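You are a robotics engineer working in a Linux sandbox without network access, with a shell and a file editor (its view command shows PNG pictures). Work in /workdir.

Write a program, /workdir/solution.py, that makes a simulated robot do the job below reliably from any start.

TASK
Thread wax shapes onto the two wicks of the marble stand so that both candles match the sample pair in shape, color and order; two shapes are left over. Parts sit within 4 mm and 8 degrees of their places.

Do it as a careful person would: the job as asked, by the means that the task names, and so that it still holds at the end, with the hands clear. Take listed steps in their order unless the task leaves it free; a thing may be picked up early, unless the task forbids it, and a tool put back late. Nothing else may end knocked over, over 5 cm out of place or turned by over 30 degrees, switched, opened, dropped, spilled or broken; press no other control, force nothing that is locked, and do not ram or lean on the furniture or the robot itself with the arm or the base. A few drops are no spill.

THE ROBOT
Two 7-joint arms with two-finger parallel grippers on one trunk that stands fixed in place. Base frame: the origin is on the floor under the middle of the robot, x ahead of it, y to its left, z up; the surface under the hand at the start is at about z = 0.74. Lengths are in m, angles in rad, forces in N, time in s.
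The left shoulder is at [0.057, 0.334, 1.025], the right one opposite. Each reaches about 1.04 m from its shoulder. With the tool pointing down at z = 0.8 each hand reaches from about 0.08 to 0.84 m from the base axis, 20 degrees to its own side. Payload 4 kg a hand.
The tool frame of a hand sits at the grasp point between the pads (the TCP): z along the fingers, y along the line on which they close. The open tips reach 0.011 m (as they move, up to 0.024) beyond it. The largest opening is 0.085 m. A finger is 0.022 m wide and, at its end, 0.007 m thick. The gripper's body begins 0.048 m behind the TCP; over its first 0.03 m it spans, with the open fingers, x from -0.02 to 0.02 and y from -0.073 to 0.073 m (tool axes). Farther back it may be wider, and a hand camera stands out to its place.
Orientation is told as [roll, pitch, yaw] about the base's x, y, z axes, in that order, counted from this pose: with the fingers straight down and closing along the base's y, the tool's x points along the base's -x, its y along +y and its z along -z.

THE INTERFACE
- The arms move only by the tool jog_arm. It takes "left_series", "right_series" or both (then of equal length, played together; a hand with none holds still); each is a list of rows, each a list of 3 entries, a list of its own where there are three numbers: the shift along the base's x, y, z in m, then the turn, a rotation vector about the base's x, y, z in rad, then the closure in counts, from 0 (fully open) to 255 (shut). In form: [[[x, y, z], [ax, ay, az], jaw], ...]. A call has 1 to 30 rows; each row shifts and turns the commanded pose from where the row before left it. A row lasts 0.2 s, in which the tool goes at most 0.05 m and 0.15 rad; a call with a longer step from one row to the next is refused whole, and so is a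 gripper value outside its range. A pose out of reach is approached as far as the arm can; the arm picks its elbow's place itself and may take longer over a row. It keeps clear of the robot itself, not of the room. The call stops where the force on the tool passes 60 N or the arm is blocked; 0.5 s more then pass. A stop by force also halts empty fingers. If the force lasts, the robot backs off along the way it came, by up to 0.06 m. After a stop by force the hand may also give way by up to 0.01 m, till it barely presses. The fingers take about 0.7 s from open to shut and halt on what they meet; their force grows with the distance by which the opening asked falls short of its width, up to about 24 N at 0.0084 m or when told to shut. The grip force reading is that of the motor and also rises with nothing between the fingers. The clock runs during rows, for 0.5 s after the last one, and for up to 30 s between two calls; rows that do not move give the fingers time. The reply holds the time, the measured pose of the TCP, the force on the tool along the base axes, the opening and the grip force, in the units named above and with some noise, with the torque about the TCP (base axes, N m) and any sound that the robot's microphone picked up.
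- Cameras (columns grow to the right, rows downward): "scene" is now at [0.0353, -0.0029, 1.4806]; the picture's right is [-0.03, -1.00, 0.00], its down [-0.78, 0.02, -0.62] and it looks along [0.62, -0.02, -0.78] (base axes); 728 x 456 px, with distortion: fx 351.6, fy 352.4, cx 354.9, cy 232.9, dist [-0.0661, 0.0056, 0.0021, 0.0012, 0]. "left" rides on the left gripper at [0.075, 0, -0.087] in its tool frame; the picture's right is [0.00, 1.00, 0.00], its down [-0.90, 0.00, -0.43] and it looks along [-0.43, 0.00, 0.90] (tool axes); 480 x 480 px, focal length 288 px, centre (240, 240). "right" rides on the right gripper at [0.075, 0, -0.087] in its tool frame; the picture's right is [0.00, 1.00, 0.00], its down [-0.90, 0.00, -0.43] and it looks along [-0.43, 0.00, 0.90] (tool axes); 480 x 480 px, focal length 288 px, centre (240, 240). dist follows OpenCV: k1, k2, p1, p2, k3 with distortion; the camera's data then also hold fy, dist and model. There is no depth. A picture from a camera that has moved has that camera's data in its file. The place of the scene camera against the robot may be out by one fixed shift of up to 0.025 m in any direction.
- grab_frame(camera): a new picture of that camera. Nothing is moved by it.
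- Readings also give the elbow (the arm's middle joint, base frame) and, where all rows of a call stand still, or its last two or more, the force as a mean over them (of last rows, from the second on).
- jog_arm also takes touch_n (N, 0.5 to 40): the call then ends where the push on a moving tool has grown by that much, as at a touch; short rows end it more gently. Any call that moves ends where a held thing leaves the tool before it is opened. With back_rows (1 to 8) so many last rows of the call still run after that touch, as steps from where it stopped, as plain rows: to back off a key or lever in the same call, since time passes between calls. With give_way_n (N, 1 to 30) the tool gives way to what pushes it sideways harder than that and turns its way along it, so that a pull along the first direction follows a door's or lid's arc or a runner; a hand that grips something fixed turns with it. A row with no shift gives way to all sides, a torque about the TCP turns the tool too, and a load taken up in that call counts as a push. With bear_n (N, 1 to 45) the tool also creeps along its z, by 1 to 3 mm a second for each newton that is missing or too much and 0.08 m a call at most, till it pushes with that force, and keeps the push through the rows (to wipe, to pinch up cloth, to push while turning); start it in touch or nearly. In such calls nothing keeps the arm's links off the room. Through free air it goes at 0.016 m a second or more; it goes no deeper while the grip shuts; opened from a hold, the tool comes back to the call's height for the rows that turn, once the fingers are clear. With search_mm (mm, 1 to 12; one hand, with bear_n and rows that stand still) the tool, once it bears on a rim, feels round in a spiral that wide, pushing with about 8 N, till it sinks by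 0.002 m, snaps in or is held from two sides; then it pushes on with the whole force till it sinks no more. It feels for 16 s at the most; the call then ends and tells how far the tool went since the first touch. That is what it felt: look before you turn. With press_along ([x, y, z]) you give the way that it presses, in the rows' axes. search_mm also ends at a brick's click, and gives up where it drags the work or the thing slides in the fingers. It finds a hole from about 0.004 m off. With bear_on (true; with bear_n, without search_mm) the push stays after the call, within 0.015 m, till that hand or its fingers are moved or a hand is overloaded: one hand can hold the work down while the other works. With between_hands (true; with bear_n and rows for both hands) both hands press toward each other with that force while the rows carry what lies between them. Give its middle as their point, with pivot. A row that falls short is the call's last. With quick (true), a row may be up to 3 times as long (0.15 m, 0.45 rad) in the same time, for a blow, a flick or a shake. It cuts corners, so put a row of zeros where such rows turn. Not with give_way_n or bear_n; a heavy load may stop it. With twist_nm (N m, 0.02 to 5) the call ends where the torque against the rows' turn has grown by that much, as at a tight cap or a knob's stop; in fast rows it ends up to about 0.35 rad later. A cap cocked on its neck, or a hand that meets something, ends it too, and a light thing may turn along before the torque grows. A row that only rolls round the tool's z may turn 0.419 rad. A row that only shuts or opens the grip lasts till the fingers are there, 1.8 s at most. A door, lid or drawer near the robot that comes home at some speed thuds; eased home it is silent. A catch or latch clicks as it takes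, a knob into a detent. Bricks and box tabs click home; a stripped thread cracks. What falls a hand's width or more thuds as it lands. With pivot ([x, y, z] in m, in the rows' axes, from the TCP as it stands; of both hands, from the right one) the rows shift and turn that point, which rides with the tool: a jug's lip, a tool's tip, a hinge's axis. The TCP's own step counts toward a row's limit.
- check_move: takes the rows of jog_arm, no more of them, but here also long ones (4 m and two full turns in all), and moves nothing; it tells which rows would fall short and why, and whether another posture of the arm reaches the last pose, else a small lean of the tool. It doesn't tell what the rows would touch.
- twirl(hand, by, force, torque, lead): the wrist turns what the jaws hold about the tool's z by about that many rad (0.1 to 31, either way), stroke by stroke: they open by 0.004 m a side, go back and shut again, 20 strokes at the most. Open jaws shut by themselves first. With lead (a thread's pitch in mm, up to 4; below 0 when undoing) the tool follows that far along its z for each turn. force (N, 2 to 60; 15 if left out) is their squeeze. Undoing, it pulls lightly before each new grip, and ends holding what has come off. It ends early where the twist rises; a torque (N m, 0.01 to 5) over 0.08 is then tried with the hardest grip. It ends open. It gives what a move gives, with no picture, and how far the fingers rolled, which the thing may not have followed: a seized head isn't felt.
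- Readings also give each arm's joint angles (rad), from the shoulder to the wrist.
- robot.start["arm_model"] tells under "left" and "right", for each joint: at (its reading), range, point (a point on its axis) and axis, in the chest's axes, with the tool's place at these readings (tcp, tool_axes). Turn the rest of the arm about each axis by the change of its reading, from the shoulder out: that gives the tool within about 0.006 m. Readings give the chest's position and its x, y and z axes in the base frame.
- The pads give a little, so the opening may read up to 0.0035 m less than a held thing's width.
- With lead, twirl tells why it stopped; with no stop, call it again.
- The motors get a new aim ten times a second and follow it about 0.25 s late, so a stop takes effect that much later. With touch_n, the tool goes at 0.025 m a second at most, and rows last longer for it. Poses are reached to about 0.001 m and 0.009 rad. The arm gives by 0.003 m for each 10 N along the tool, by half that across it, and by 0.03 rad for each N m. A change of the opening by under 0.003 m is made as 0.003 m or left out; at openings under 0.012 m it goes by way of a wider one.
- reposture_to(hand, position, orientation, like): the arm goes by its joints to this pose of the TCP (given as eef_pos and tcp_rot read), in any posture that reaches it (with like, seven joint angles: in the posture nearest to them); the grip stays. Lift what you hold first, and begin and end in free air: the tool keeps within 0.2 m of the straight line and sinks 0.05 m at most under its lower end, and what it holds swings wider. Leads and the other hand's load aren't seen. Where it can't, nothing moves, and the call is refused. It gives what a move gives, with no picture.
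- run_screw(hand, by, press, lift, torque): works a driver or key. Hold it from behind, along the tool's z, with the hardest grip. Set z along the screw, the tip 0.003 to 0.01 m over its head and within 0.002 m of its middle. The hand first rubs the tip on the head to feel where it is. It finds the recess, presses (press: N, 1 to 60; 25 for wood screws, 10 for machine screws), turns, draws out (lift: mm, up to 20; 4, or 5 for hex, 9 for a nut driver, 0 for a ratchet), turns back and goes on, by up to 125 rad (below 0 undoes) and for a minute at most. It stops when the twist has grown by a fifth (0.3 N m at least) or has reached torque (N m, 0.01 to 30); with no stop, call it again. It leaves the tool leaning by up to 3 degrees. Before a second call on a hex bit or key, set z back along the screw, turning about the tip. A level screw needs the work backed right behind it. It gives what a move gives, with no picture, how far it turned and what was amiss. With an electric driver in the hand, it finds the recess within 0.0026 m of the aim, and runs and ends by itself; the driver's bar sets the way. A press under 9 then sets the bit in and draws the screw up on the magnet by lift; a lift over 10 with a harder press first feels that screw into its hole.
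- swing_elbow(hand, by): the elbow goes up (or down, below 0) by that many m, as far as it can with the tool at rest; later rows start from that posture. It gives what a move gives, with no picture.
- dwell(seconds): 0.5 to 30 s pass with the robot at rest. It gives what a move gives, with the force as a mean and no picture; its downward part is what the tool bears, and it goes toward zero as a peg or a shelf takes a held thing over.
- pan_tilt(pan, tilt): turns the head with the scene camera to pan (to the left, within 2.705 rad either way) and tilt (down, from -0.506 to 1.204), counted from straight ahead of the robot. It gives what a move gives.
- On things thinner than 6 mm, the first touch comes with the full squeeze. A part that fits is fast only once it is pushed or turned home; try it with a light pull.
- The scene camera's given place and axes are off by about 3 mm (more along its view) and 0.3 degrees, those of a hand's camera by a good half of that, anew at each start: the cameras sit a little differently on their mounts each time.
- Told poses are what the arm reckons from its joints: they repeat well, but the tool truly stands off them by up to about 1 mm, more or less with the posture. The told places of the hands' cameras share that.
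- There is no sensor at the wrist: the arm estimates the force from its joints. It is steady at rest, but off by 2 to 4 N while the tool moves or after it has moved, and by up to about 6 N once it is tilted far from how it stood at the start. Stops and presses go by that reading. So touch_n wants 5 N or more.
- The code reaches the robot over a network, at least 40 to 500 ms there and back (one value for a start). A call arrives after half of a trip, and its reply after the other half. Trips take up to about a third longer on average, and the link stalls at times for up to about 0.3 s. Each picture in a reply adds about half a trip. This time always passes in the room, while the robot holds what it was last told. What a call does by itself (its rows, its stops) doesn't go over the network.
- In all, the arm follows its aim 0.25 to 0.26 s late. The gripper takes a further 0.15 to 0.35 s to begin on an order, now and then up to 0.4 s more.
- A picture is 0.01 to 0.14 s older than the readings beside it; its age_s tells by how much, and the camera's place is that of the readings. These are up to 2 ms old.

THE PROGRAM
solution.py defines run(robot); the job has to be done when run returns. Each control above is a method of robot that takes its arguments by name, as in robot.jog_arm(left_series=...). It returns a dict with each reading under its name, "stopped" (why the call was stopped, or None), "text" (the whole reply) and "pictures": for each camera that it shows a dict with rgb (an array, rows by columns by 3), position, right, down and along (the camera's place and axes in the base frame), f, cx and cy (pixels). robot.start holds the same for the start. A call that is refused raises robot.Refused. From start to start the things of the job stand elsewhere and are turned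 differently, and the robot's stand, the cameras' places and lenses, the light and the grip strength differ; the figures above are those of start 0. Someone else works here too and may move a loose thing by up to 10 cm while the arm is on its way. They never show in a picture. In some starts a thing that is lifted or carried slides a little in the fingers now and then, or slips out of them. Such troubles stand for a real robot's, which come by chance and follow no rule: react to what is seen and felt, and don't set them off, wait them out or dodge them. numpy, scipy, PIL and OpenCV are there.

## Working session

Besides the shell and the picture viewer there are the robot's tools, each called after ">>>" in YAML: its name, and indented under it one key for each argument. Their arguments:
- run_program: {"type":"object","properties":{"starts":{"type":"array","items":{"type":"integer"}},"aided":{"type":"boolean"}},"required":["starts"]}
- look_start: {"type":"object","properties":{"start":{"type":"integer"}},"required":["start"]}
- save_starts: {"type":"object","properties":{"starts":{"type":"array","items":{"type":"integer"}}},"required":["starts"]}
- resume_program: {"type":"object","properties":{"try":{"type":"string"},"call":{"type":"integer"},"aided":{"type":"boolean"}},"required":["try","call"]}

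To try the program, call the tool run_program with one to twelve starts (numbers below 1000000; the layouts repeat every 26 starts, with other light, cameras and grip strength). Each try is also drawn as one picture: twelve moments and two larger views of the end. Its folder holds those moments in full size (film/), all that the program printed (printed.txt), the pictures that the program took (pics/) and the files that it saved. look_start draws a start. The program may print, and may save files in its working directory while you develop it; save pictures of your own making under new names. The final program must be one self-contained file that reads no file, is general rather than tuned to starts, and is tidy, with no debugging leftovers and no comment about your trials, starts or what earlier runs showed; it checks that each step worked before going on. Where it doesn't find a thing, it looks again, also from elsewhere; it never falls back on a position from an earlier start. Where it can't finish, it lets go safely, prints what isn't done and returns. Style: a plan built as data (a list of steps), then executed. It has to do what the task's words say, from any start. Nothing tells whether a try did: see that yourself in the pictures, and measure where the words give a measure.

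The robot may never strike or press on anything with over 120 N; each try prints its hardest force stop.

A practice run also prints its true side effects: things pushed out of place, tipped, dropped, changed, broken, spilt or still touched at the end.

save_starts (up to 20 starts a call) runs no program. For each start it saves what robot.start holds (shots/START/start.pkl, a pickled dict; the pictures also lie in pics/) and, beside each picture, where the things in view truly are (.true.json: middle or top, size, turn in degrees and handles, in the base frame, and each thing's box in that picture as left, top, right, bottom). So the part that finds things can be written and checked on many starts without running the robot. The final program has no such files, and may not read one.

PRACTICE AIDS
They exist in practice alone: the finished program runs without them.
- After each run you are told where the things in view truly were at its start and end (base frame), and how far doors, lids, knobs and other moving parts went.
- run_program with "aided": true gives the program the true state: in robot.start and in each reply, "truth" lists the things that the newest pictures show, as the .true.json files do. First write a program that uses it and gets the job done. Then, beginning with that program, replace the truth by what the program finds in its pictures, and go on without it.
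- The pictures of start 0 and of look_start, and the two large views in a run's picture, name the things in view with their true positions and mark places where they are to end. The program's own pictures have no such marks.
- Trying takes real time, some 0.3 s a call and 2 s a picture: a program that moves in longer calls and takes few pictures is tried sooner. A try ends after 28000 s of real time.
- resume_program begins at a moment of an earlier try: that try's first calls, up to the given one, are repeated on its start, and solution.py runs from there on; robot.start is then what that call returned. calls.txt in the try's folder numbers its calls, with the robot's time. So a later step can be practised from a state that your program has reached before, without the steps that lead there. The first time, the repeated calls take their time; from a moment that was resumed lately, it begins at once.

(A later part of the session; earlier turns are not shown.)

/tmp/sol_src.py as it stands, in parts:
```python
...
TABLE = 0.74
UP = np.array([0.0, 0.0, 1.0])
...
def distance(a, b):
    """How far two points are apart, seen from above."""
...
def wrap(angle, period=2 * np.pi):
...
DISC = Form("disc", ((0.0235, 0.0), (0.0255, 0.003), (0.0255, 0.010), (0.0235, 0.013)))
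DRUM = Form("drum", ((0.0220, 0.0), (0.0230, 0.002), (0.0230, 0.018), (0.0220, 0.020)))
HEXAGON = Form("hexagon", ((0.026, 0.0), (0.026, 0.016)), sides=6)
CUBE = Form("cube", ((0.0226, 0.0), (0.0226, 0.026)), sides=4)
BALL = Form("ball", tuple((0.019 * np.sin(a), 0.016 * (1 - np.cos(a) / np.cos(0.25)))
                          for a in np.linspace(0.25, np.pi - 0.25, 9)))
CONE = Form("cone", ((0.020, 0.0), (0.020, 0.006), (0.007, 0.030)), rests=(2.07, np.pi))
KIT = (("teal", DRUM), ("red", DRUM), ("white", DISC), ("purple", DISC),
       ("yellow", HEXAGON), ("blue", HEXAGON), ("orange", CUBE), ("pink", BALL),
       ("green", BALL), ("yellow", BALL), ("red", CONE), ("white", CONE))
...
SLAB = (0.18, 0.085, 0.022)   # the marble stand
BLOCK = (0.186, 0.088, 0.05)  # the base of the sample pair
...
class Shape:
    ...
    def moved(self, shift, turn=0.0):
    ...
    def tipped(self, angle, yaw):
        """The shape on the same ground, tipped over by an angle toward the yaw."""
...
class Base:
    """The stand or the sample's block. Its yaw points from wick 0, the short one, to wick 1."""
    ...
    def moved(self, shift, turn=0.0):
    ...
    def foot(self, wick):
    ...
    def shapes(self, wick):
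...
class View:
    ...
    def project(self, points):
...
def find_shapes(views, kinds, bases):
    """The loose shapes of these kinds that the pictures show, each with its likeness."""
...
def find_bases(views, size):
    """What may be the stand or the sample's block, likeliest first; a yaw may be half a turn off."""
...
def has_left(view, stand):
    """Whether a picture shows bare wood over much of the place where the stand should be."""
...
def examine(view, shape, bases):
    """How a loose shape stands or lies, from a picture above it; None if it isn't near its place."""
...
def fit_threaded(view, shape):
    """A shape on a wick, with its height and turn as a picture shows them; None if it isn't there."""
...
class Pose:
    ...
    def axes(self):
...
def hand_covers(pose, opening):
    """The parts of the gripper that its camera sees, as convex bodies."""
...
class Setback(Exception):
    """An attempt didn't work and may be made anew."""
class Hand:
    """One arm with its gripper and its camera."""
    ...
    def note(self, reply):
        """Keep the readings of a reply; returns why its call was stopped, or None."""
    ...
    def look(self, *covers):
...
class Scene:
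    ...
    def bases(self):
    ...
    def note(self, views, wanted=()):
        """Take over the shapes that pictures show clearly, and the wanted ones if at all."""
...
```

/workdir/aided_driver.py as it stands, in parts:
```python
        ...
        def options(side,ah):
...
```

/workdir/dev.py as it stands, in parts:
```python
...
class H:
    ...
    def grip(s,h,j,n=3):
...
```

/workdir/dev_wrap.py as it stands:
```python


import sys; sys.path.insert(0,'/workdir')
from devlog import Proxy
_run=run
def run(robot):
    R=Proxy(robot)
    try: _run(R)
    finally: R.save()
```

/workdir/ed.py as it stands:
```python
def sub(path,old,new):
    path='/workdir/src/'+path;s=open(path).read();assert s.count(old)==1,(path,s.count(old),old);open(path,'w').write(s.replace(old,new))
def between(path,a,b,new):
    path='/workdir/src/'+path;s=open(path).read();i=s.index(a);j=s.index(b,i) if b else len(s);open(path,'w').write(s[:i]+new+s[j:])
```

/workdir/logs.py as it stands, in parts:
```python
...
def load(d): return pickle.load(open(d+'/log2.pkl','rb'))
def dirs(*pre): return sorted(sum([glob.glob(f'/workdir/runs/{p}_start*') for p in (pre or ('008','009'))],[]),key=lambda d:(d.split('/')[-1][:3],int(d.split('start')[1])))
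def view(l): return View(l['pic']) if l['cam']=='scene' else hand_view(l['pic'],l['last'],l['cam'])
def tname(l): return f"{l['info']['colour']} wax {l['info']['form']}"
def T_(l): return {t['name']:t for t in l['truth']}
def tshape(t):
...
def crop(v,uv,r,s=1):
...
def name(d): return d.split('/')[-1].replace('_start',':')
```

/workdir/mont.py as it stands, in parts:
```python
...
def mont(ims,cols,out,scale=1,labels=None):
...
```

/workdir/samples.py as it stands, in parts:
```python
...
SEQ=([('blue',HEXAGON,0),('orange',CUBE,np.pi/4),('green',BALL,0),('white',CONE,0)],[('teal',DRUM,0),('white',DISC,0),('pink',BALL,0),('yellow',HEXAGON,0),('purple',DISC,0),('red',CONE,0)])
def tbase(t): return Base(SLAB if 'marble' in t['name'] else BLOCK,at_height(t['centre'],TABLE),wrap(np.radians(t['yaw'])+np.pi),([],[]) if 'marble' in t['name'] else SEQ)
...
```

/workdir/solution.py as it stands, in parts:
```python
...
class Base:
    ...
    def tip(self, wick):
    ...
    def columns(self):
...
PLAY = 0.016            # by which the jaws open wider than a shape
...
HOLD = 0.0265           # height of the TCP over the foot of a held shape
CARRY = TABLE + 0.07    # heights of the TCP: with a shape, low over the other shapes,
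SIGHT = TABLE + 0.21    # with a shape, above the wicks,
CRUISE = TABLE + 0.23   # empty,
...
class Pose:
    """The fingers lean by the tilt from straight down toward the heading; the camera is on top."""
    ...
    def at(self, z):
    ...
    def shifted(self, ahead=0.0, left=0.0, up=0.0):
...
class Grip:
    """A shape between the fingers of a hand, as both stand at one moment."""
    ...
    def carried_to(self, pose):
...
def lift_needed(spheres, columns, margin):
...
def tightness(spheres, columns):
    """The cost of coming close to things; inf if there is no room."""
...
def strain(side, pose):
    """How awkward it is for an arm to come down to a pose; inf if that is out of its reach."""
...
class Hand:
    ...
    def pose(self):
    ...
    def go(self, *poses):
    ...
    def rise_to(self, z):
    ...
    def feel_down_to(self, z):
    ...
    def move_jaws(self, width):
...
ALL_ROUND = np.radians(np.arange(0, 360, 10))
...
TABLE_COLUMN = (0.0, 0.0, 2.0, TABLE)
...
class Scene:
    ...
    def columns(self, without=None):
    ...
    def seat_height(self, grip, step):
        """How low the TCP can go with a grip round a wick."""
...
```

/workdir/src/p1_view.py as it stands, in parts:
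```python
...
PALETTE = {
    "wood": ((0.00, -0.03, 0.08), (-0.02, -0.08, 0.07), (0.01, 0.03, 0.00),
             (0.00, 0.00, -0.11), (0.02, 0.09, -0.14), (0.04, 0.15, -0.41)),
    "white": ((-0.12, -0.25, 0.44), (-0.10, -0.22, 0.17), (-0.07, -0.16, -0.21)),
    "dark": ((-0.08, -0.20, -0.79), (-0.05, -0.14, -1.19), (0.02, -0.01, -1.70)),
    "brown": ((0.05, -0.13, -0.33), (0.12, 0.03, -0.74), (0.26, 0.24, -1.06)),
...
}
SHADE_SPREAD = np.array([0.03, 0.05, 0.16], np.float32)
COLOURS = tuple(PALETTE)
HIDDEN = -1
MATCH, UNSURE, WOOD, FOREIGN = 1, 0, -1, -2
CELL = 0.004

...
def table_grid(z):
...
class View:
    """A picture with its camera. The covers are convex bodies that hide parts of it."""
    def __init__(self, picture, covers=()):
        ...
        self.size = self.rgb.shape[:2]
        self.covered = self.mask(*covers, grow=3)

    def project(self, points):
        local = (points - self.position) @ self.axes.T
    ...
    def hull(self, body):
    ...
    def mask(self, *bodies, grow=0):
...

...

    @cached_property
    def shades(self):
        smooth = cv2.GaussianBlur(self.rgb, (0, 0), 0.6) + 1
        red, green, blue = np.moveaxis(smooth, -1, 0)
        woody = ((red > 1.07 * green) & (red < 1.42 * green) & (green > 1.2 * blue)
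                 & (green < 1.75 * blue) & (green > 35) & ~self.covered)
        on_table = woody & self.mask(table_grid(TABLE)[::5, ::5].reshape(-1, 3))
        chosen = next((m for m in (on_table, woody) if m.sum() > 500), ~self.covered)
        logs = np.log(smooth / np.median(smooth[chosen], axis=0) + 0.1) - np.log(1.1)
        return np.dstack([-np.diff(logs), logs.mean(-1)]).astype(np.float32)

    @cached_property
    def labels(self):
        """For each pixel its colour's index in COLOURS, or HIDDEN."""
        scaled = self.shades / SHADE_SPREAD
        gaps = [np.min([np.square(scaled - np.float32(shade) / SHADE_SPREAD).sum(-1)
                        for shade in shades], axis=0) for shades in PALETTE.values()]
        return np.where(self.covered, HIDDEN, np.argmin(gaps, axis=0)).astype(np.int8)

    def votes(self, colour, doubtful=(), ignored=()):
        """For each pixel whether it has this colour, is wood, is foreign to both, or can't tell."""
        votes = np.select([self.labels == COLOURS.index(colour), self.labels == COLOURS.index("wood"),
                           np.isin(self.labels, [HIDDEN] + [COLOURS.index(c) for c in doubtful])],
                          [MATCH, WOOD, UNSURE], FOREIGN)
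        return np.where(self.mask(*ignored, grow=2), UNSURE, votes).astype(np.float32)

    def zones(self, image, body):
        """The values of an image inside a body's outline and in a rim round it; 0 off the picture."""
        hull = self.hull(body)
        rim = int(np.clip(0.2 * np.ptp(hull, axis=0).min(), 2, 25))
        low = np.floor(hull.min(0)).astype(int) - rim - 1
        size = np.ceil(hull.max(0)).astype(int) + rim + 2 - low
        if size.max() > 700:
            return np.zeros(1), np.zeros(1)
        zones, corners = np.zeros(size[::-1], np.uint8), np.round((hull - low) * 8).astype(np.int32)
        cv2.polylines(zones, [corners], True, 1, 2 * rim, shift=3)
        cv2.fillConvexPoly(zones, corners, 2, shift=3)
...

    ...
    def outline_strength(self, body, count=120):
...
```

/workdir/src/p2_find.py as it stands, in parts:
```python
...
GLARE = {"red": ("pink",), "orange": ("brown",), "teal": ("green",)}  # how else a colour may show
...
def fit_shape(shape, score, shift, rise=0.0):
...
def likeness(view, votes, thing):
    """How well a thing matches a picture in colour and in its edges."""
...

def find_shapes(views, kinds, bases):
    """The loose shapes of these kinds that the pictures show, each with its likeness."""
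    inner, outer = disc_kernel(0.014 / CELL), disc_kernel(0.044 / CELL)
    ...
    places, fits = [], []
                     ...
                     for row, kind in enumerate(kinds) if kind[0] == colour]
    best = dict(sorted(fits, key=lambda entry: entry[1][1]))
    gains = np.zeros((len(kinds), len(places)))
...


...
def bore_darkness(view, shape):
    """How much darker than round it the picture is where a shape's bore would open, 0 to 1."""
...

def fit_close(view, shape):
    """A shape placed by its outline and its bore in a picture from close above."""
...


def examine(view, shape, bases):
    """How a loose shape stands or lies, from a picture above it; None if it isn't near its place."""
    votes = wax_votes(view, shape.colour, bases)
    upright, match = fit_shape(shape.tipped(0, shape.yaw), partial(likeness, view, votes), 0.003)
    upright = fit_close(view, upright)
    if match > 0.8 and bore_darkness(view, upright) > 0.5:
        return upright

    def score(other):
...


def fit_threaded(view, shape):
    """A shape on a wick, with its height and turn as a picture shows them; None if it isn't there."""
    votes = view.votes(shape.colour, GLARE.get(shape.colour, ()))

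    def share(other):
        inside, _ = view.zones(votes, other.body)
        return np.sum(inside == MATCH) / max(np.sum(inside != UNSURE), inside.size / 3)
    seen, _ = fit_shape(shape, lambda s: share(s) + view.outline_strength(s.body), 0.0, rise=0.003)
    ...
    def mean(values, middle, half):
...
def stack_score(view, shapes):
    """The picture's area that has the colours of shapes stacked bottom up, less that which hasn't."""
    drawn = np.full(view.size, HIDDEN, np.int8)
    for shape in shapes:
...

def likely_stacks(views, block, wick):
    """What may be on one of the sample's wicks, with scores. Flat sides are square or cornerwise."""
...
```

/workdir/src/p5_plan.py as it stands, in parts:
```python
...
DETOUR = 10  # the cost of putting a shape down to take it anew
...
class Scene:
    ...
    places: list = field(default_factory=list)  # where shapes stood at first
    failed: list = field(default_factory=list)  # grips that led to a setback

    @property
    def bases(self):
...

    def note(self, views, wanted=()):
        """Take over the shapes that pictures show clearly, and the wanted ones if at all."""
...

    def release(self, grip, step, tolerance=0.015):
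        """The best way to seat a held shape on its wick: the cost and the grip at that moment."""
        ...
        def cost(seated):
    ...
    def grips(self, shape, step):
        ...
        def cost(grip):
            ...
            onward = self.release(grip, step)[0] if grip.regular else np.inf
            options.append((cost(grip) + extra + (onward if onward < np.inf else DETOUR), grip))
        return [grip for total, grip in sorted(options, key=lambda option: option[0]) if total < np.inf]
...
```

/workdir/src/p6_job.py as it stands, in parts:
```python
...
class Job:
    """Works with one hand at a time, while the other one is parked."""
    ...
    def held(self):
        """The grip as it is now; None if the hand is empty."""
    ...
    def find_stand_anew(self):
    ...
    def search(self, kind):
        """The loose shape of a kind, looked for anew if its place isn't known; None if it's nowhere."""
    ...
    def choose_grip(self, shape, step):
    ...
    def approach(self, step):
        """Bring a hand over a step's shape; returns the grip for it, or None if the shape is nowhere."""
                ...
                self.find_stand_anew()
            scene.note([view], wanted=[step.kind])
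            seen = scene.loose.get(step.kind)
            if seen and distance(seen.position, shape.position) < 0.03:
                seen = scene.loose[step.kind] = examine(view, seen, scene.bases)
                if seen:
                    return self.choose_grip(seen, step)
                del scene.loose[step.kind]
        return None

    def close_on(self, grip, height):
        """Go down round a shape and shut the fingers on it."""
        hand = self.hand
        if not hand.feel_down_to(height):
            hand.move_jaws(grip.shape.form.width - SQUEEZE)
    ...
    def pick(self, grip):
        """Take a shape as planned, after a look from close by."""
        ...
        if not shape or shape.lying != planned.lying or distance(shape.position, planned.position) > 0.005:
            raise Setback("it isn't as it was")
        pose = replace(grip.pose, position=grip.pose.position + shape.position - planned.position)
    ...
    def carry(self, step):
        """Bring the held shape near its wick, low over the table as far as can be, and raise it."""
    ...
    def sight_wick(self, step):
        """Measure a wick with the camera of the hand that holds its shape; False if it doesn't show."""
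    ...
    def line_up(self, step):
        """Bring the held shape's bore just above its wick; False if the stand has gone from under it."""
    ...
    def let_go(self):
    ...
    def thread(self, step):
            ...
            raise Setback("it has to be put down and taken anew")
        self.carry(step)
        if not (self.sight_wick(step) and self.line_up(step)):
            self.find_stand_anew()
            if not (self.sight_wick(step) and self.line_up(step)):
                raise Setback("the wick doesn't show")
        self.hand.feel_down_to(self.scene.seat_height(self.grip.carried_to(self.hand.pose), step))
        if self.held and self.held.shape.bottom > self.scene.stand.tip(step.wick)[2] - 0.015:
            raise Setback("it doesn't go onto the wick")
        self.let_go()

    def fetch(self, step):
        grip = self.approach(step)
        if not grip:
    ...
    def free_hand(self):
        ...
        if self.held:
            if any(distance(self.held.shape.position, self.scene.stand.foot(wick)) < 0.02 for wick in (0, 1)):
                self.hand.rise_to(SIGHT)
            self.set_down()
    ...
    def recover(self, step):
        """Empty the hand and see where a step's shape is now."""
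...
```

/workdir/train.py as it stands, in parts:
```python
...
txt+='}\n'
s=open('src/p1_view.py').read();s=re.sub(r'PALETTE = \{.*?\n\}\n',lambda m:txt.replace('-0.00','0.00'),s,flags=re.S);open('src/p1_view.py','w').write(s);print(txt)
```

View /workdir/v/a.png

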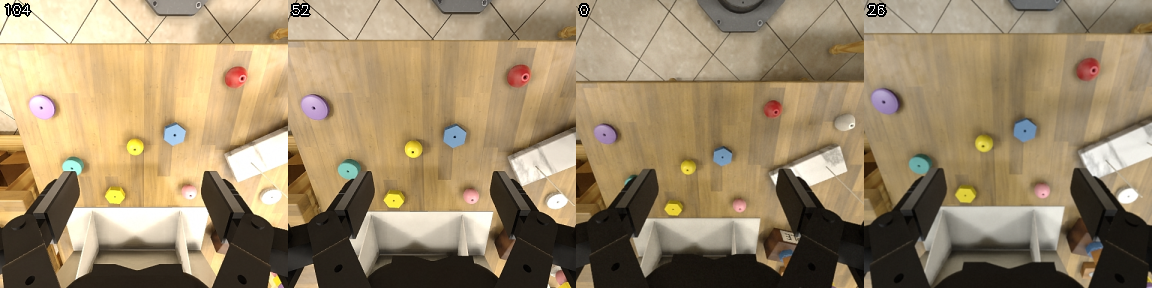

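```bash
cd /workdir && cp -r src /tmp/src_a && cat > t_col.py <<'E'
from samples import *
from multiprocessing import Pool
D=pickle.load(open('/tmp/col.pkl','rb'))
def one(a):
    i,g=a;nm,n,tag,cam,pic,cov,idx=D[i];rgb=np.clip(pic['rgb']*g,0,255).round();v=View({**pic,'rgb':rgb},cov);out=[]
    for k,c in enumerate(COLOURS):
        if c in('dark','wood'): continue
        m=v.votes(c)==MATCH;me=(idx==k)&~v.covered
        out.append((m[me].mean() if me.sum()>40 else np.nan,m[idx==0].mean() if (idx==0).sum()>500 else np.nan,m[(idx>0)&(idx!=k)&(idx!=2)].sum()/max(1,((idx>0)&(idx!=k)&(idx!=2)).sum())))
    return out
if __name__=='__main__':
    N=[i for i,r in enumerate(D) if (r[0],r[3])!=('024:104','right') and r[0][-2:]!='52'][::4];B=[i for i,r in enumerate(D) if (r[0],r[3])==('024:104','right')]
    print('           ',' '.join('%6s'%c for c in COLOURS if c not in('dark','wood')))
    with Pool(2) as p:
        for lab,I,g in(('0.7',N,.7),('1.0',N,1.),('1.3',N,1.3),('1.6',N,1.6),('real',B,1.)):
            R=np.array(p.map(one,[(i,g) for i in I]))
            print('%4s hit10 '%lab,' '.join('%6.2f'%x for x in np.nanpercentile(R[...,0],10,axis=0)))
            print('     wood95',' '.join('%6.3f'%x for x in np.nanpercentile(R[...,1],95,axis=0)))
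E
OMP_NUM_THREADS=1 python t_col.py 2>&1 | grep -v Warn
python - <<'E'
from ed import *
between('p1_view.py','''    @cached_property
    def shades''','    def zones','''    @cached_property
    def shades(self):
        """The logarithms of red, green and blue against those of the table's wood."""
        smooth = cv2.GaussianBlur(self.rgb, (0, 0), 0.6) + 1
        red, green, blue = np.moveaxis(smooth, -1, 0)
        woody = (((red > 1.07 * green) | (red > FULL)) & (red < 1.42 * green) & (green > 1.2 * blue)
                 & (green < 1.75 * blue) & (green > 35) & ~self.covered)
        on_table = woody & self.mask(table_grid(TABLE)[::5, ::5].reshape(-1, 3))
        chosen = next((m for m in (on_table, woody) if m.sum() > 500), ~self.covered)
        dim = chosen & (red <= max(FULL, np.percentile(red[chosen], 5)))
        wood = np.median(smooth[dim], axis=0) * np.median(blue[chosen]) / np.median(blue[dim])
        return np.moveaxis(np.log(smooth / wood + 0.1) - np.log(1.1), -1, 0).astype(np.float32)

    def misfit(self, shade):
        """How far each pixel is from a shade; an overexposed channel may truly be brighter."""
        logs = -np.cumsum(np.float32([0, *shade[:2]]))
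        excess = self.shades - (logs - logs.mean() + shade[2])[:, None, None]
        green = np.where(self.full[1], excess.max(0).clip(0), excess[1])
        red, blue = (np.where(self.full[i], np.maximum(excess[i], green), excess[i]) for i in (0, 2))
        return ((red - green) / 0.03) ** 2 + ((green - blue) / 0.05) ** 2 + ((red + green + blue) / 0.48) ** 2

    @cached_property
    def colours(self):
        """For each colour the pixels that may have it; only overexposed ones may have several."""
        misfits = np.array([np.min([self.misfit(s) for s in shades], axis=0) for shades in PALETTE.values()])
        likely = (misfits <= misfits.min(0) + MARGIN * self.full.any(0)) & ~self.covered
        likely[1:] &= misfits.argmin(0) > 0
        return dict(zip(PALETTE, likely))

    def votes(self, colour, doubtful=(), ignored=()):
        """For each pixel whether it has this colour, is wood, is foreign to both, or can't tell."""
        unsure = np.any([self.covered] + [self.colours[other] for other in doubtful], axis=0)
        votes = np.select([self.colours[colour], self.colours["wood"], unsure], [MATCH, WOOD, UNSURE], FOREIGN)
        return np.where(self.mask(*ignored, grow=2), UNSURE, votes).astype(np.float32)

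''')
sub('p1_view.py','''        self.covered = self.mask(*covers, grow=3)
''','''        self.covered = self.mask(*covers, grow=3)
        self.full = np.moveaxis(self.rgb, -1, 0) > FULL
''')
sub('p1_view.py','''SHADE_SPREAD = np.array([0.03, 0.05, 0.16], np.float32)
COLOURS = tuple(PALETTE)
HIDDEN = -1
''','''COLOURS = tuple(PALETTE)
FULL = 248  # above this a channel counts as overexposed
MARGIN = 2.0
''')
between('p2_find.py','    drawn = np.full(view.size, HIDDEN','def likely_stacks','''    drawn = np.zeros(view.size, np.uint8)
    for number, shape in enumerate(shapes, 1):
        cv2.fillConvexPoly(drawn, np.round(view.hull(shape.body) * 8).astype(np.int32), number, shift=3)
    known = np.flatnonzero((drawn > 0) & ~view.covered)
    numbers = drawn.flat[known]
    hits = sum(view.colours[shape.colour].flat[known[numbers == number]].sum()
               for number, shape in enumerate(shapes, 1))
    return hits - 0.7 * (known.size - hits)


''')
E
time OMP_NUM_THREADS=1 python t_col.py 2>&1 | grep -v Warn
```

```text
             white  brown    red   pink orange yellow  green   teal   blue purple
 0.7 hit10    0.93   0.76   0.85   0.86   0.78   0.79   0.86   0.72   0.86   0.66
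     wood95  0.013  0.013  0.000  0.000  0.002  0.001  0.001  0.000  0.000  0.000
 1.0 hit10    0.93   0.75   0.85   0.86   0.78   0.80   0.86   0.72   0.86   0.66
     wood95  0.013  0.012  0.000  0.000  0.002  0.001  0.001  0.000  0.000  0.000
 1.3 hit10    0.93   0.75   0.50   0.69   0.50   0.73   0.86   0.72   0.85   0.66
     wood95  0.017  0.012  0.000  0.000  0.002  0.001  0.001  0.000  0.000  0.000
 1.6 hit10    0.94   0.75   0.38   0.24   0.34   0.49   0.71   0.48   0.79   0.64
     wood95  0.361  0.012  0.000  0.000  0.002  0.001  0.107  0.000  0.000  0.000
real hit10    0.83   0.81   0.20   0.11   0.57   0.78   0.79   0.73   0.85   0.94
     wood95  0.277  0.012  0.000  0.000  0.000  0.002  0.033  0.000  0.001  0.001
             white  brown    red   pink orange yellow  green   teal   blue purple
 0.7 hit10    0.93   0.76   0.85   0.86   0.78   0.79   0.86   0.72   0.86   0.66
     wood95  0.013  0.013  0.000  0.000  0.002  0.001  0.001  0.000  0.000  0.000
 1.0 hit10    0.93   0.75   0.85   0.86   0.80   0.80   0.86   0.72   0.86   0.66
     wood95  0.013  0.012  0.000  0.000  0.002  0.001  0.001  0.000  0.000  0.000
 1.3 hit10    0.94   0.75   0.89   0.87   0.69   0.74   0.86   0.72   0.85   0.66
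     wood95  0.013  0.012  0.000  0.000  0.003  0.001  0.001  0.000  0.000  0.000
 1.6 hit10    0.90   0.75   0.78   0.89   0.58   0.66   0.81   0.64   0.46   0.68
     wood95  0.070  0.017  0.039  0.059  0.176  0.112  0.050  0.000  0.000  0.002
real hit10    0.83   0.80   0.47   0.86   0.76   0.91   0.80   0.79   0.37   0.94
     wood95  0.045  0.011  0.011  0.022  0.039  0.004  0.003  0.000  0.001  0.001
real	2m34.328s
user	4m51.588s
sys	0m4.085s
```

```bash
cd /workdir && python - <<'E'
from ed import *
sub('p1_view.py','''        return np.moveaxis(np.log(smooth / wood + 0.1) - np.log(1.1), -1, 0).astype(np.float32)''','''        return np.float32(cv2.split(np.log(smooth / wood + 0.1) - np.log(1.1)))''')
sub('p1_view.py','np.moveaxis(self.rgb, -1, 0) > FULL','np.array(cv2.split(self.rgb)) > FULL')
sub('p1_view.py','likely[1:] &= misfits.argmin(0) > 0','likely[1:] &= ~likely[0]')
sub('p1_view.py','MARGIN = 2.0','MARGIN = 5.0')
E
sed -i "s/(('0.7',N,.7),('1.0',N,1.),('1.3',N,1.3)/(('1.3',N,1.3)/" t_col.py; time OMP_NUM_THREADS=1 python t_col.py 2>&1 | grep -v Warn; cat t_survey.py | head -30
```

```text
             white  brown    red   pink orange yellow  green   teal   blue purple
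 1.3 hit10    0.87   0.75   0.90   0.89   0.56   0.73   0.86   0.72   0.86   0.66
     wood95  0.013  0.012  0.000  0.000  0.002  0.001  0.001  0.000  0.000  0.000
 1.6 hit10    0.06   0.75   0.90   0.63   0.50   0.45   0.76   0.68   0.78   0.68
     wood95  0.025  0.017  0.002  0.002  0.001  0.001  0.001  0.000  0.000  0.000
real hit10    0.21   0.80   0.62   0.74   0.62   0.88   0.80   0.82   0.39   0.94
     wood95  0.031  0.011  0.003  0.003  0.001  0.002  0.000  0.000  0.001  0.001
from samples import *
from multiprocessing import Pool
from mont import mont
def one(d):
    log,_=load(d);T={};out=[name(d)]
    for l in log: T.update(T_(l))
    V=[view(l) for l in log if l['tag']=='survey'][:4];bases=[]
    for size,n in((SLAB,'marble candle stand'),(BLOCK,'sample candle pair')):
        tb=tbase(T[n]) if n in T else None
        bases+=find_bases(V,size)[:1]
        out.append(n[:2]+': '+' '.join('%.2f%s'%(s,'*' if tb and np.linalg.norm(p-tb.position[:2])<.02 else '') for p,s in DEBUG[:3]))
    F=find_shapes(V,KIT,bases);o=[]
    for s,sc in F:
        t=T.get(f'{s.colour} wax {s.form.name}')
        e=np.linalg.norm((tshape(t).position-s.position)[:2]) if t else 9
        if e>.006 or sc<.8: o.append(f'{s} e{e*1e3:.0f} s{sc:.2f}')
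    out.append(f'n{len(F)} '+'; '.join(o))
    D=np.array(find_displays(V,bases));v=V[0]
    im=np.median([np.where(v.from_above((~v.covered).astype(np.uint8),TABLE)[...,None]>0,v.from_above(v.rgb,TABLE),np.nan) for v in V],0) if 0 else np.nan_to_num(np.nanmedian([np.where(v.from_above((~v.covered).astype(np.uint8),TABLE)[...,None]>0,v.from_above(v.rgb,TABLE),np.nan) for v in V],0))
    for x,y,_,_ in D: im[int(round((x-ZONE[0][0])/CELL)),int(round((y-ZONE[1][0])/CELL))]=(255,0,0)
    return ' | '.join(out),np.ascontiguousarray(im[::-1,::-1,::-1]).astype(np.uint8)
import warnings;warnings.simplefilter('ignore')
with Pool(2) as p: R=p.map(one,dirs(*sys.argv[1:]))
print('\n'.join(r[0] for r in R));mont([r[1] for r in R],4,'v/a.png',1,[r[0][:7] for r in R])
real	0m17.033s
user	0m29.034s
sys	0m2.622s
```

```bash
cd /workdir && python - <<'E'
from ed import *
between('p1_view.py','''        likely = (misfits <=''','        return dict(zip(PALETTE','''        slack = self.full.any(0)
        misfits[0] -= BONUS * slack
        likely = misfits <= misfits.min(0) + MARGIN * slack * (misfits.argmin(0) > 0)
        likely[0] = misfits.argmin(0) == 0
        likely &= ~self.covered
''')
sub('p1_view.py','MARGIN = 5.0','MARGIN = 5.0\nBONUS = 1.5')
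E
cat > t_e2e.py <<'E'
from samples import *
from multiprocessing import Pool
def mk(l,g):
    H=Hand.__new__(Hand);H.side=l['cam'];H.note(l['last']);err=l['info']['err'] if l['info'] else np.zeros(3)
    return View({**l['pic'],'rgb':np.clip(l['pic']['rgb']*g,0,255).round(),'position':l['pic']['position']-H.axes@err},hand_covers(H.pose,H.opening))
def one(a):
    d,g=a;log,_=load(d);T={};bad=[];n=0
    for l in log[:12][::-1]: T.update(T_(l))
    G=lambda l:1 if name(d)=='024:104' or name(d).endswith(':52') and l['cam']=='right' else g
    V=[mk(l,G(l)) for l in log if l['tag']=='survey'][:4];bases=[]
    for size,nm in((SLAB,'marble candle stand'),(BLOCK,'sample candle pair')):
        B=find_bases(V,size);tb=[tbase(T_(l)[nm]) for l in log if nm in T_(l)]
        k=[i for i,b in enumerate(B) if not tb or distance(b.position,tb[0].position)<.03]
        if k[:1]!=[0]: bad.append(f'{nm[:4]} rank{k}')
        bases+=[B[i] for i in k[:1]]
    F={s.kind:(s,sc) for s,sc in find_shapes(V,KIT,bases)}
    for k in KIT:
        t=T.get(f'{k[0]} wax {k[1].name}')
        if t and(k not in F or distance(tshape(t).position,F[k][0].position)>.015): bad.append(f'survey {k[0]} {k[1].name}'+(f' ghost{F[k][1]:.2f}' if k in F else ''))
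    for l in log:
        T.update(T_(l));i=l['info'];tag=l['stack'][1]
        if not i or tag not in('approach','pick','inspect','find_threaded') or tname(l) not in T: continue
        st=Base(SLAB,np.array(i['stand'][:3]),i['stand'][3],tuple(q[:c] for q,c in zip(SEQ,i['count'])));s=tshape(T[tname(l)]);v=mk(l,G(l));bs=[st]+bases[1:]
        if has_left(v,st): bad.append(f"{l['n']} left")
        if tag in('approach','pick'):
            if distance(s.position,np.array(l['last'][l['cam']+'_eef_pos']))>.03 or l['last'][l['cam']+'_grasp_force']>5: continue
            n+=1;s.position[2]=TABLE
            if tag=='approach':
                kinds=[k for k in KIT if k not in[p[:2] for q in st.stacks for p in q]]
                f=[x for x,_ in find_shapes([v],kinds,bs) if x.kind==s.kind and distance(x.position,s.position)<.01]
                if not f: bad.append(f"{l['n']} find {s}");continue
                s0=f[0]
            else: s0=s.moved(np.array([.001,-.001,0]))
            e=examine(v,s0,bs)
            if not e or e.lying or distance(e.position,s.position)>.004 or s.form.sides and abs(wrap(e.yaw-s.yaw,s.form.period))>.1: bad.append(f"{l['n']} exam {s} {e and ('lying' if e.lying else 'off')}")
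        elif min(distance(s.position,st.foot(w)) for w in(0,1))<.005:
            n+=1;s.position[:2]=st.foot(i['wick'])[:2]
            if not fit_threaded(v,s): bad.append(f"{l['n']} threaded {s}")
    return f'{name(d)} g{g} n{n} '+'; '.join(bad)
if __name__=='__main__':
    with Pool(2) as p: print('\n'.join(p.map(one,[(d,g) for g in eval(sys.argv[1]) for d in dirs(*sys.argv[2:]) if g==1 or name(d)!='024:104'],1)))
E
time OMP_NUM_THREADS=1 python t_e2e.py "(1,1.55)" 013 024 2>&1 | cut -c1-420
```

```text
013:19 g1 n30 
013:21 g1 n39 marb rank[1]
013:52 g1 n36 
013:59 g1 n30 
024:104 g1 n10 160 find orange cube; 192 exam orange cube None
024:105 g1 n53 
013:19 g1.55 n30 survey orange cube ghost0.72; 98 exam orange cube None
013:21 g1.55 n39 marb rank[1]; 121 exam orange cube None; 159 exam orange cube None; 163 exam orange cube None; 222 threaded orange cube
013:52 g1.55 n36 127 find orange cube; 156 threaded orange cube
013:59 g1.55 n30 59 threaded blue hexagon; 227 find yellow hexagon; 231 exam yellow hexagon None
024:105 g1.55 n53 survey orange cube ghost0.62; survey green ball ghost0.71; 110 find orange cube; 174 threaded blue hexagon; 207 threaded orange cube; 208 threaded orange cube; 220 find white disc; 287 exam green ball None; 342 threaded orange cube; 343 threaded orange cube; 354 threaded orange cube; 355 threaded orange cube; 442 find white cone; 527 threaded yellow hexagon; 541 threaded yellow hexagon
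real	6m20.368s
user	11m16.069s
sys	0m4.388s
```

```bash
cd /workdir && cat > t_lab.py <<'E'
from t_e2e import *
from mont import mont
np.set_printoptions(precision=2)
BGR=dict(wood=(90,130,160),white=(255,255,255),dark=(20,20,20),brown=(40,40,90),red=(0,0,255),pink=(200,150,255),orange=(0,140,255),yellow=(0,255,255),green=(0,180,0),teal=(160,160,0),blue=(255,100,0),purple=(200,0,160))
A=[];B=[];lab=[]
for a in sys.argv[1:]:
    r,s,n,g=a.split(':');log,_=load(f'/workdir/runs/{r}_start{s}');l=[l for l in log if l['n']==int(n)][0];v=mk(l,float(g));t=tshape(T_(l)[tname(l)])
    uv=v.project(t.position+UP*.012);R=np.ptp(v.hull(t.body),axis=0).max()*.9;A.append(crop(v,uv,R,85/R));m=v.mask(t.body);lab.append(a)
    print(a,t,'median',np.median(v.rgb[m],axis=0),{c:round(float(v.colours[c][m].mean()),2) for c in COLOURS if v.colours[c][m].mean()>.08},'shade',(lambda x:np.r_[-np.diff(x),x.mean()])(np.median(v.shades[:,m],axis=1)))
    im=np.zeros((*v.size,3),np.uint8)
    for c in [c for c in COLOURS if c!=t.colour]+[t.colour]: im[v.colours[c]]=BGR[c][::-1]
    v.rgb=im.astype(np.float32);B.append(crop(v,uv,R,85/R))
mont(A+B,len(A),'v/a.png',1,lab+lab)
E
OMP_NUM_THREADS=1 python t_lab.py 024:104:160:1 024:104:192:1 013:19:98:1.55 013:21:121:1.55 013:21:222:1.55 013:59:59:1.55 013:59:231:1.55 024:105:287:1.55 024:105:527:1.55
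```

```text
024:104:160:1 orange cube median [255. 215. 106.] {'wood': 0.44, 'orange': 0.55} shade [-0.02  0.27 -0.1 ]
024:104:192:1 orange cube median [255. 213. 105.] {'wood': 0.43, 'orange': 0.57} shade [-0.01  0.28 -0.1 ]
013:19:98:1.55 orange cube median [255. 250. 149.] {'wood': 0.36, 'orange': 0.59, 'yellow': 0.52} shade [-0.08  0.17  0.1 ]
013:21:121:1.55 orange cube median [255. 228. 115.] {'wood': 0.39, 'orange': 0.61, 'yellow': 0.16} shade [-0.02  0.27 -0.11]
013:21:222:1.55 orange cube median [255. 225. 140.] {'wood': 0.64, 'white': 0.13, 'red': 0.1, 'pink': 0.1, 'orange': 0.22} shade [-0.05  0.08  0.03]
013:59:59:1.55 blue hexagon median [209. 255. 255.] {'white': 0.09, 'red': 0.08, 'pink': 0.08, 'teal': 0.75, 'blue': 0.16, 'purple': 0.08} shade [-0.28 -0.31  0.16]
013:59:231:1.55 yellow hexagon median [255. 255. 150.] {'wood': 0.85, 'orange': 0.12, 'yellow': 0.15} shade [-0.12  0.13  0.01]
024:105:287:1.55 green ball median [242. 255. 196.] {'wood': 0.45, 'green': 0.55} shade [-0.14 -0.06 -0.07]
024:105:527:1.55 yellow hexagon median [255. 255. 161.] {'wood': 0.5, 'orange': 0.37, 'yellow': 0.48} shade [-0.16  0.08  0.1 ]
```

View /workdir/v/a.png

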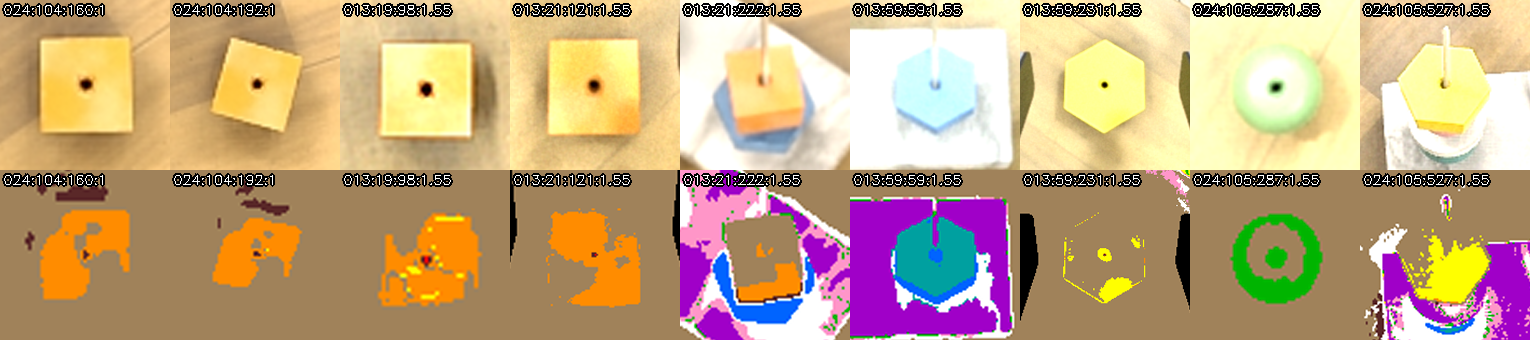

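```bash
cd /workdir && python - <<'E'
from ed import *
between('p1_view.py','''        slack = self.full.any(0)''','        return dict(zip(PALETTE','''        likely = (misfits <= misfits.min(0) + 3 * self.full.any(0)) & ~self.covered
        likely[0] &= misfits.argmin(0) == 0
        likely[1:] &= ~likely[0]
''')
sub('p1_view.py','MARGIN = 5.0\nBONUS = 1.5\n','')
sub('p1_view.py','COLOURS = tuple(PALETTE)\n','')
sub('p2_find.py','''    upright, match = fit_shape(shape.tipped(0, shape.yaw), partial(likeness, view, votes), 0.003)
    upright = fit_close(view, upright)
    if match > 0.8 and bore_darkness(view, upright) > 0.5:
        return upright
''','''    expected = shape.tipped(0, shape.yaw)
    tinted, match = fit_shape(expected, partial(likeness, view, votes), 0.003)
    upright = max((fit_close(view, start) for start in (tinted, expected)), key=partial(sharpness, view))
    washed_out = view.zones(np.float32(view.full.any(0)), upright.body)[0].mean()
    if match > 0.8 - 0.6 * washed_out and bore_darkness(view, upright) > 0.5:
        return upright
''')
between('p2_find.py','def fit_close','def examine','''def sharpness(view, shape):
    """How well a shape's outline and bore match a picture from close above."""
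    return 3 * view.outline_strength(shape.body) + bore_darkness(view, shape)


def fit_close(view, shape):
    return fit_shape(shape, partial(sharpness, view), 0.001)[0]


''')
sub('p2_find.py','''    votes = view.votes(shape.colour, GLARE.get(shape.colour, ()))

    def share(other):''','''    votes = view.votes(shape.colour, GLARE.get(shape.colour, ()))
    votes[view.full.any(0) & (votes != MATCH)] = UNSURE

    def share(other):''')
sub('p2_find.py','inside.size / 3)','inside.size / 6)')
# misses
sub('p2_find.py','''def find_shapes(views, kinds, bases):
    """The loose shapes of these kinds that the pictures show, each with its likeness."""''','''def find_shapes(views, kinds, bases, plausible):
    """The plausible loose shapes of these kinds that the pictures show, each with its likeness."""''')
sub('p2_find.py','best = dict(sorted(fits, key=lambda entry: entry[1][1]))','best = {key: fit for key, fit in sorted(fits, key=lambda entry: entry[1][1]) if plausible(fit[0])}')
between('p5_plan.py','    def note(self','    def release','''    def on_wick(self, shape):
        return any(distance(shape.position, self.stand.foot(wick)) < 0.015 for wick in (0, 1))

    def misses(self, shape):
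        """The hands that have looked in vain for a shape at its place, once for each look."""
        return [side for side, other in self.missed
                if other.kind == shape.kind and distance(other.position, shape.position) < 0.02]

    def note(self, views, wanted=()):
        """Take over the shapes that pictures show clearly, and the wanted ones if at all."""
        def plausible(shape):
            return not self.on_wick(shape) and len(self.misses(shape)) < 2
        for kind in wanted:
            self.loose.pop(kind, None)
        for shape, score in find_shapes(views, self.kinds, self.bases, plausible):
            if score > 0.8 or shape.kind in wanted:
                self.loose[shape.kind] = shape

''')
sub('p5_plan.py','''    failed: list = field(default_factory=list)  # grips that led to a setback
''','''    failed: list = field(default_factory=list)  # grips that led to a setback
    missed: list = field(default_factory=list)  # (side, shape) where a close look didn't show it
''')
sub('p5_plan.py','''            options.append((cost(grip) + extra + (onward if onward < np.inf else DETOUR), grip))''','''            doubt = 5 * self.misses(shape).count(side)
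            options.append((cost(grip) + extra + doubt + (onward if onward < np.inf else DETOUR), grip))''')
between('p6_job.py','            scene.note([view], wanted=[step.kind])','    def close_on','''            scene.note([view], wanted=[step.kind])
            likeliest = scene.loose.pop(step.kind, shape)
            near = distance(likeliest.position, shape.position) < 0.03
            seen = examine(view, likeliest if near else shape, scene.bases)
            if seen:
                scene.loose[step.kind] = seen
                return self.choose_grip(seen, step)
            scene.missed.append((self.hand.side, shape))
            if not near:
                scene.loose[step.kind] = likeliest
        return None

''')
sub('p6_job.py','''            if any(distance(self.held.shape.position, self.scene.stand.foot(wick)) < 0.02 for wick in (0, 1)):
''','''            if self.scene.on_wick(self.held.shape):
''')
sub('p6_job.py','''            raise Setback("it isn't as it was")''','''            raise Setback("it isn't as it was")''')
E
echo "COLOURS=tuple(PALETTE)" >> lib.py
python - <<'E'
s=open('/workdir/t_e2e.py').read()
s=s.replace('find_shapes(V,KIT,bases)','find_shapes(V,KIT,bases,lambda s:1)').replace('find_shapes([v],kinds,bs)','find_shapes([v],kinds,bs,lambda s:1)')
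s=s.replace('''                if not f: bad.append(f"{l['n']} find {s}");continue
                s0=f[0]''','''                s0=f[0] if f else s.moved(np.array([.002,-.002,0]))''')
s=s.replace('''            if not fit_threaded(v,s): bad.append(f"{l['n']} threaded {s}")''','''            if not fit_threaded(v,s): bad.append(f"{l['n']} threaded {s}")
            for ww,cc in((i['wick'],[q[:2] for q in SEQ[i['wick']]].index(s.kind)+1),(1-i['wick'],i['count'][1-i['wick']])):
                if cc<len(SEQ[ww]) and name(d)!='024:105' and fit_threaded(v,replace(st,stacks=SEQ).shapes(ww)[cc]): bad.append(f"{l['n']} FALSE {SEQ[ww][cc][0]}")''')
open('/workdir/t_e2e.py','w').write(s)
E
time OMP_NUM_THREADS=1 timeout 570 python t_e2e.py "(1,1.55)" 013 024 2>&1 | cut -c1-420
```

```text
013:19 g1 n30 
013:21 g1 n39 marb rank[1]
013:52 g1 n36 
013:59 g1 n30 
024:104 g1 n10 
024:105 g1 n53 
013:19 g1.55 n30 
013:21 g1.55 n39 marb rank[1]
013:52 g1.55 n36 
013:59 g1.55 n30 100 exam orange cube None
024:105 g1.55 n53 survey teal drum ghost0.84; survey blue hexagon ghost0.70; survey orange cube ghost0.62; survey green ball ghost0.66
real	6m40.352s
user	12m37.446s
sys	0m4.407s
```

```bash
cd /workdir && cat > t_form.py <<'E'
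from t_e2e import *
def one2(d):
    log,_=load(d);T={};out=[]
    for l in log:
        T.update(T_(l));tag=l['stack'][1]
        if not l['info'] or tag not in('approach','pick') or tname(l) not in T: continue
        s=tshape(T[tname(l)]);s.position[2]=TABLE
        if distance(s.position,np.array(l['last'][l['cam']+'_eef_pos']))>.03 or l['last'][l['cam']+'_grasp_force']>5: continue
        v=mk(l,1 if name(d)=='024:104' else 1.55)
        f=lambda s:v.outline_strength(fit_close(v,s).body)
        wrong=max(f(replace(s,form=F)) for F in(DISC,DRUM,HEXAGON,CUBE,BALL,CONE) if F is not s.form and {F,s.form}!={BALL,CONE})
        out.append((tag,f(s),wrong,str(s)))
    return out
if __name__=='__main__':
    with Pool(2) as p: R=sum(p.map(one2,[d for d in dirs('013','024') if name(d) in('013:19','013:59','024:104','024:105')]),[])
    for t in('approach','pick'):
        a=np.array([r[1:3] for r in R if r[0]==t]);print(t,'true',np.percentile(a[:,0],[0,5,25,50]).round(2),'wrong',np.percentile(a[:,1],[50,75,95,100]).round(2),'true>wrong',np.mean(a[:,0]>a[:,1]))
E
OMP_NUM_THREADS=1 python t_form.py
```

```text
approach true [0.12 0.24 0.29 0.33] wrong [0.14 0.25 0.3  0.32] true>wrong 1.0
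pick true [0.18 0.23 0.27 0.32] wrong [0.12 0.21 0.24 0.25] true>wrong 1.0
```

```bash
cd /workdir && python - <<'E'
from ed import *
between('p2_find.py','    washed_out = view.zones','        return upright\n','''    if bore_darkness(view, upright) > 0.5 and (match > 0.8 or match > 0.25 and has_its_form(view, upright)):
''')
sub('p2_find.py','def examine(','''def has_its_form(view, shape):
    """Whether a shape fits its outline better than each form that looks different from above."""
    rivals = [fit_close(view, replace(shape, form=form)) for form in {form for _, form in KIT}
              if form.sides != shape.form.sides or abs(form.radius - shape.form.radius) > 0.002]
    return max([shape] + rivals, key=lambda other: view.outline_strength(other.body)) is shape


def examine(''')
between('p6_job.py','''        self.carry(step)
''','    def fetch','''        self.carry(step)
        for _ in range(3):
            if not (self.sight_wick(step) and self.line_up(step)):
                self.find_stand_anew()
                continue
            self.hand.feel_down_to(self.scene.seat_height(self.grip.carried_to(self.hand.pose), step))
            if not self.held or self.held.shape.bottom < self.scene.stand.tip(step.wick)[2] - 0.015:
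                return self.let_go()
            self.hand.rise_to(SIGHT)
        raise Setback("it doesn't go onto the wick")

''')
E
cat > sab_lay.py <<'E'

# development only: lay shapes on their sides before their steps
_do=Job.do;_seen=set()
def do(self,step):
    if step not in _seen and step.form in(CUBE,CONE,BALL,DRUM) or step not in _seen and step.colour=='yellow':
        _seen.add(step);hand=None
        try:
            shape=self.search(step.kind);g=self.approach(step);s=g.shape
            cols=np.array(self.scene.columns(without=s.kind))
            heads=s.yaw+np.pi/2+(s.form.period*np.arange(s.form.sides) if s.form.sides else ALL_ROUND)
            G=[Grip(g.side,Pose(s.position+UP*HOLD,h,np.radians(72)).shifted(-.008,0,.003),s) for h in heads]
            g2=min(G,key=lambda q:strain(q.side,q.pose)+tightness(q.open_hand,cols))
            if strain(g2.side,g2.pose)+tightness(g2.open_hand,cols)<np.inf and lift_needed(g2.open_hand,[TABLE_COLUMN],0.001)<.001: g=g2
            self.pick(g);hand=self.hand
            down=self.grip.carried_to(Pose(g.pose.position,g.pose.heading,g.pose.tilt-np.radians(72 if g is g2 else 58)))
            down=down.carried_to(down.pose.shifted(up=lift_needed(down.spheres,[TABLE_COLUMN],0.002)))
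            hand.go(down.pose.at(CARRY));hand.feel_down_to(down.pose.position[2]);hand.move_jaws(hand.opening+PLAY);hand.rise_to(CRUISE)
            t=[t for t in self.hand.robot.grab_frame(camera=hand.side)['truth'] if t['name']==f'{step.colour} wax {step.form.name}']
            print('laid',step,[(x['centre'],x['tilt']) for x in t])
        except Setback as e:
            print('sabotage failed',e);self.recover(step)
    _do(self,step)
Job.do=do
E
cat src/p*.py sab_lay.py dev_wrap.py > solution.py
```

```text
(no output)
```

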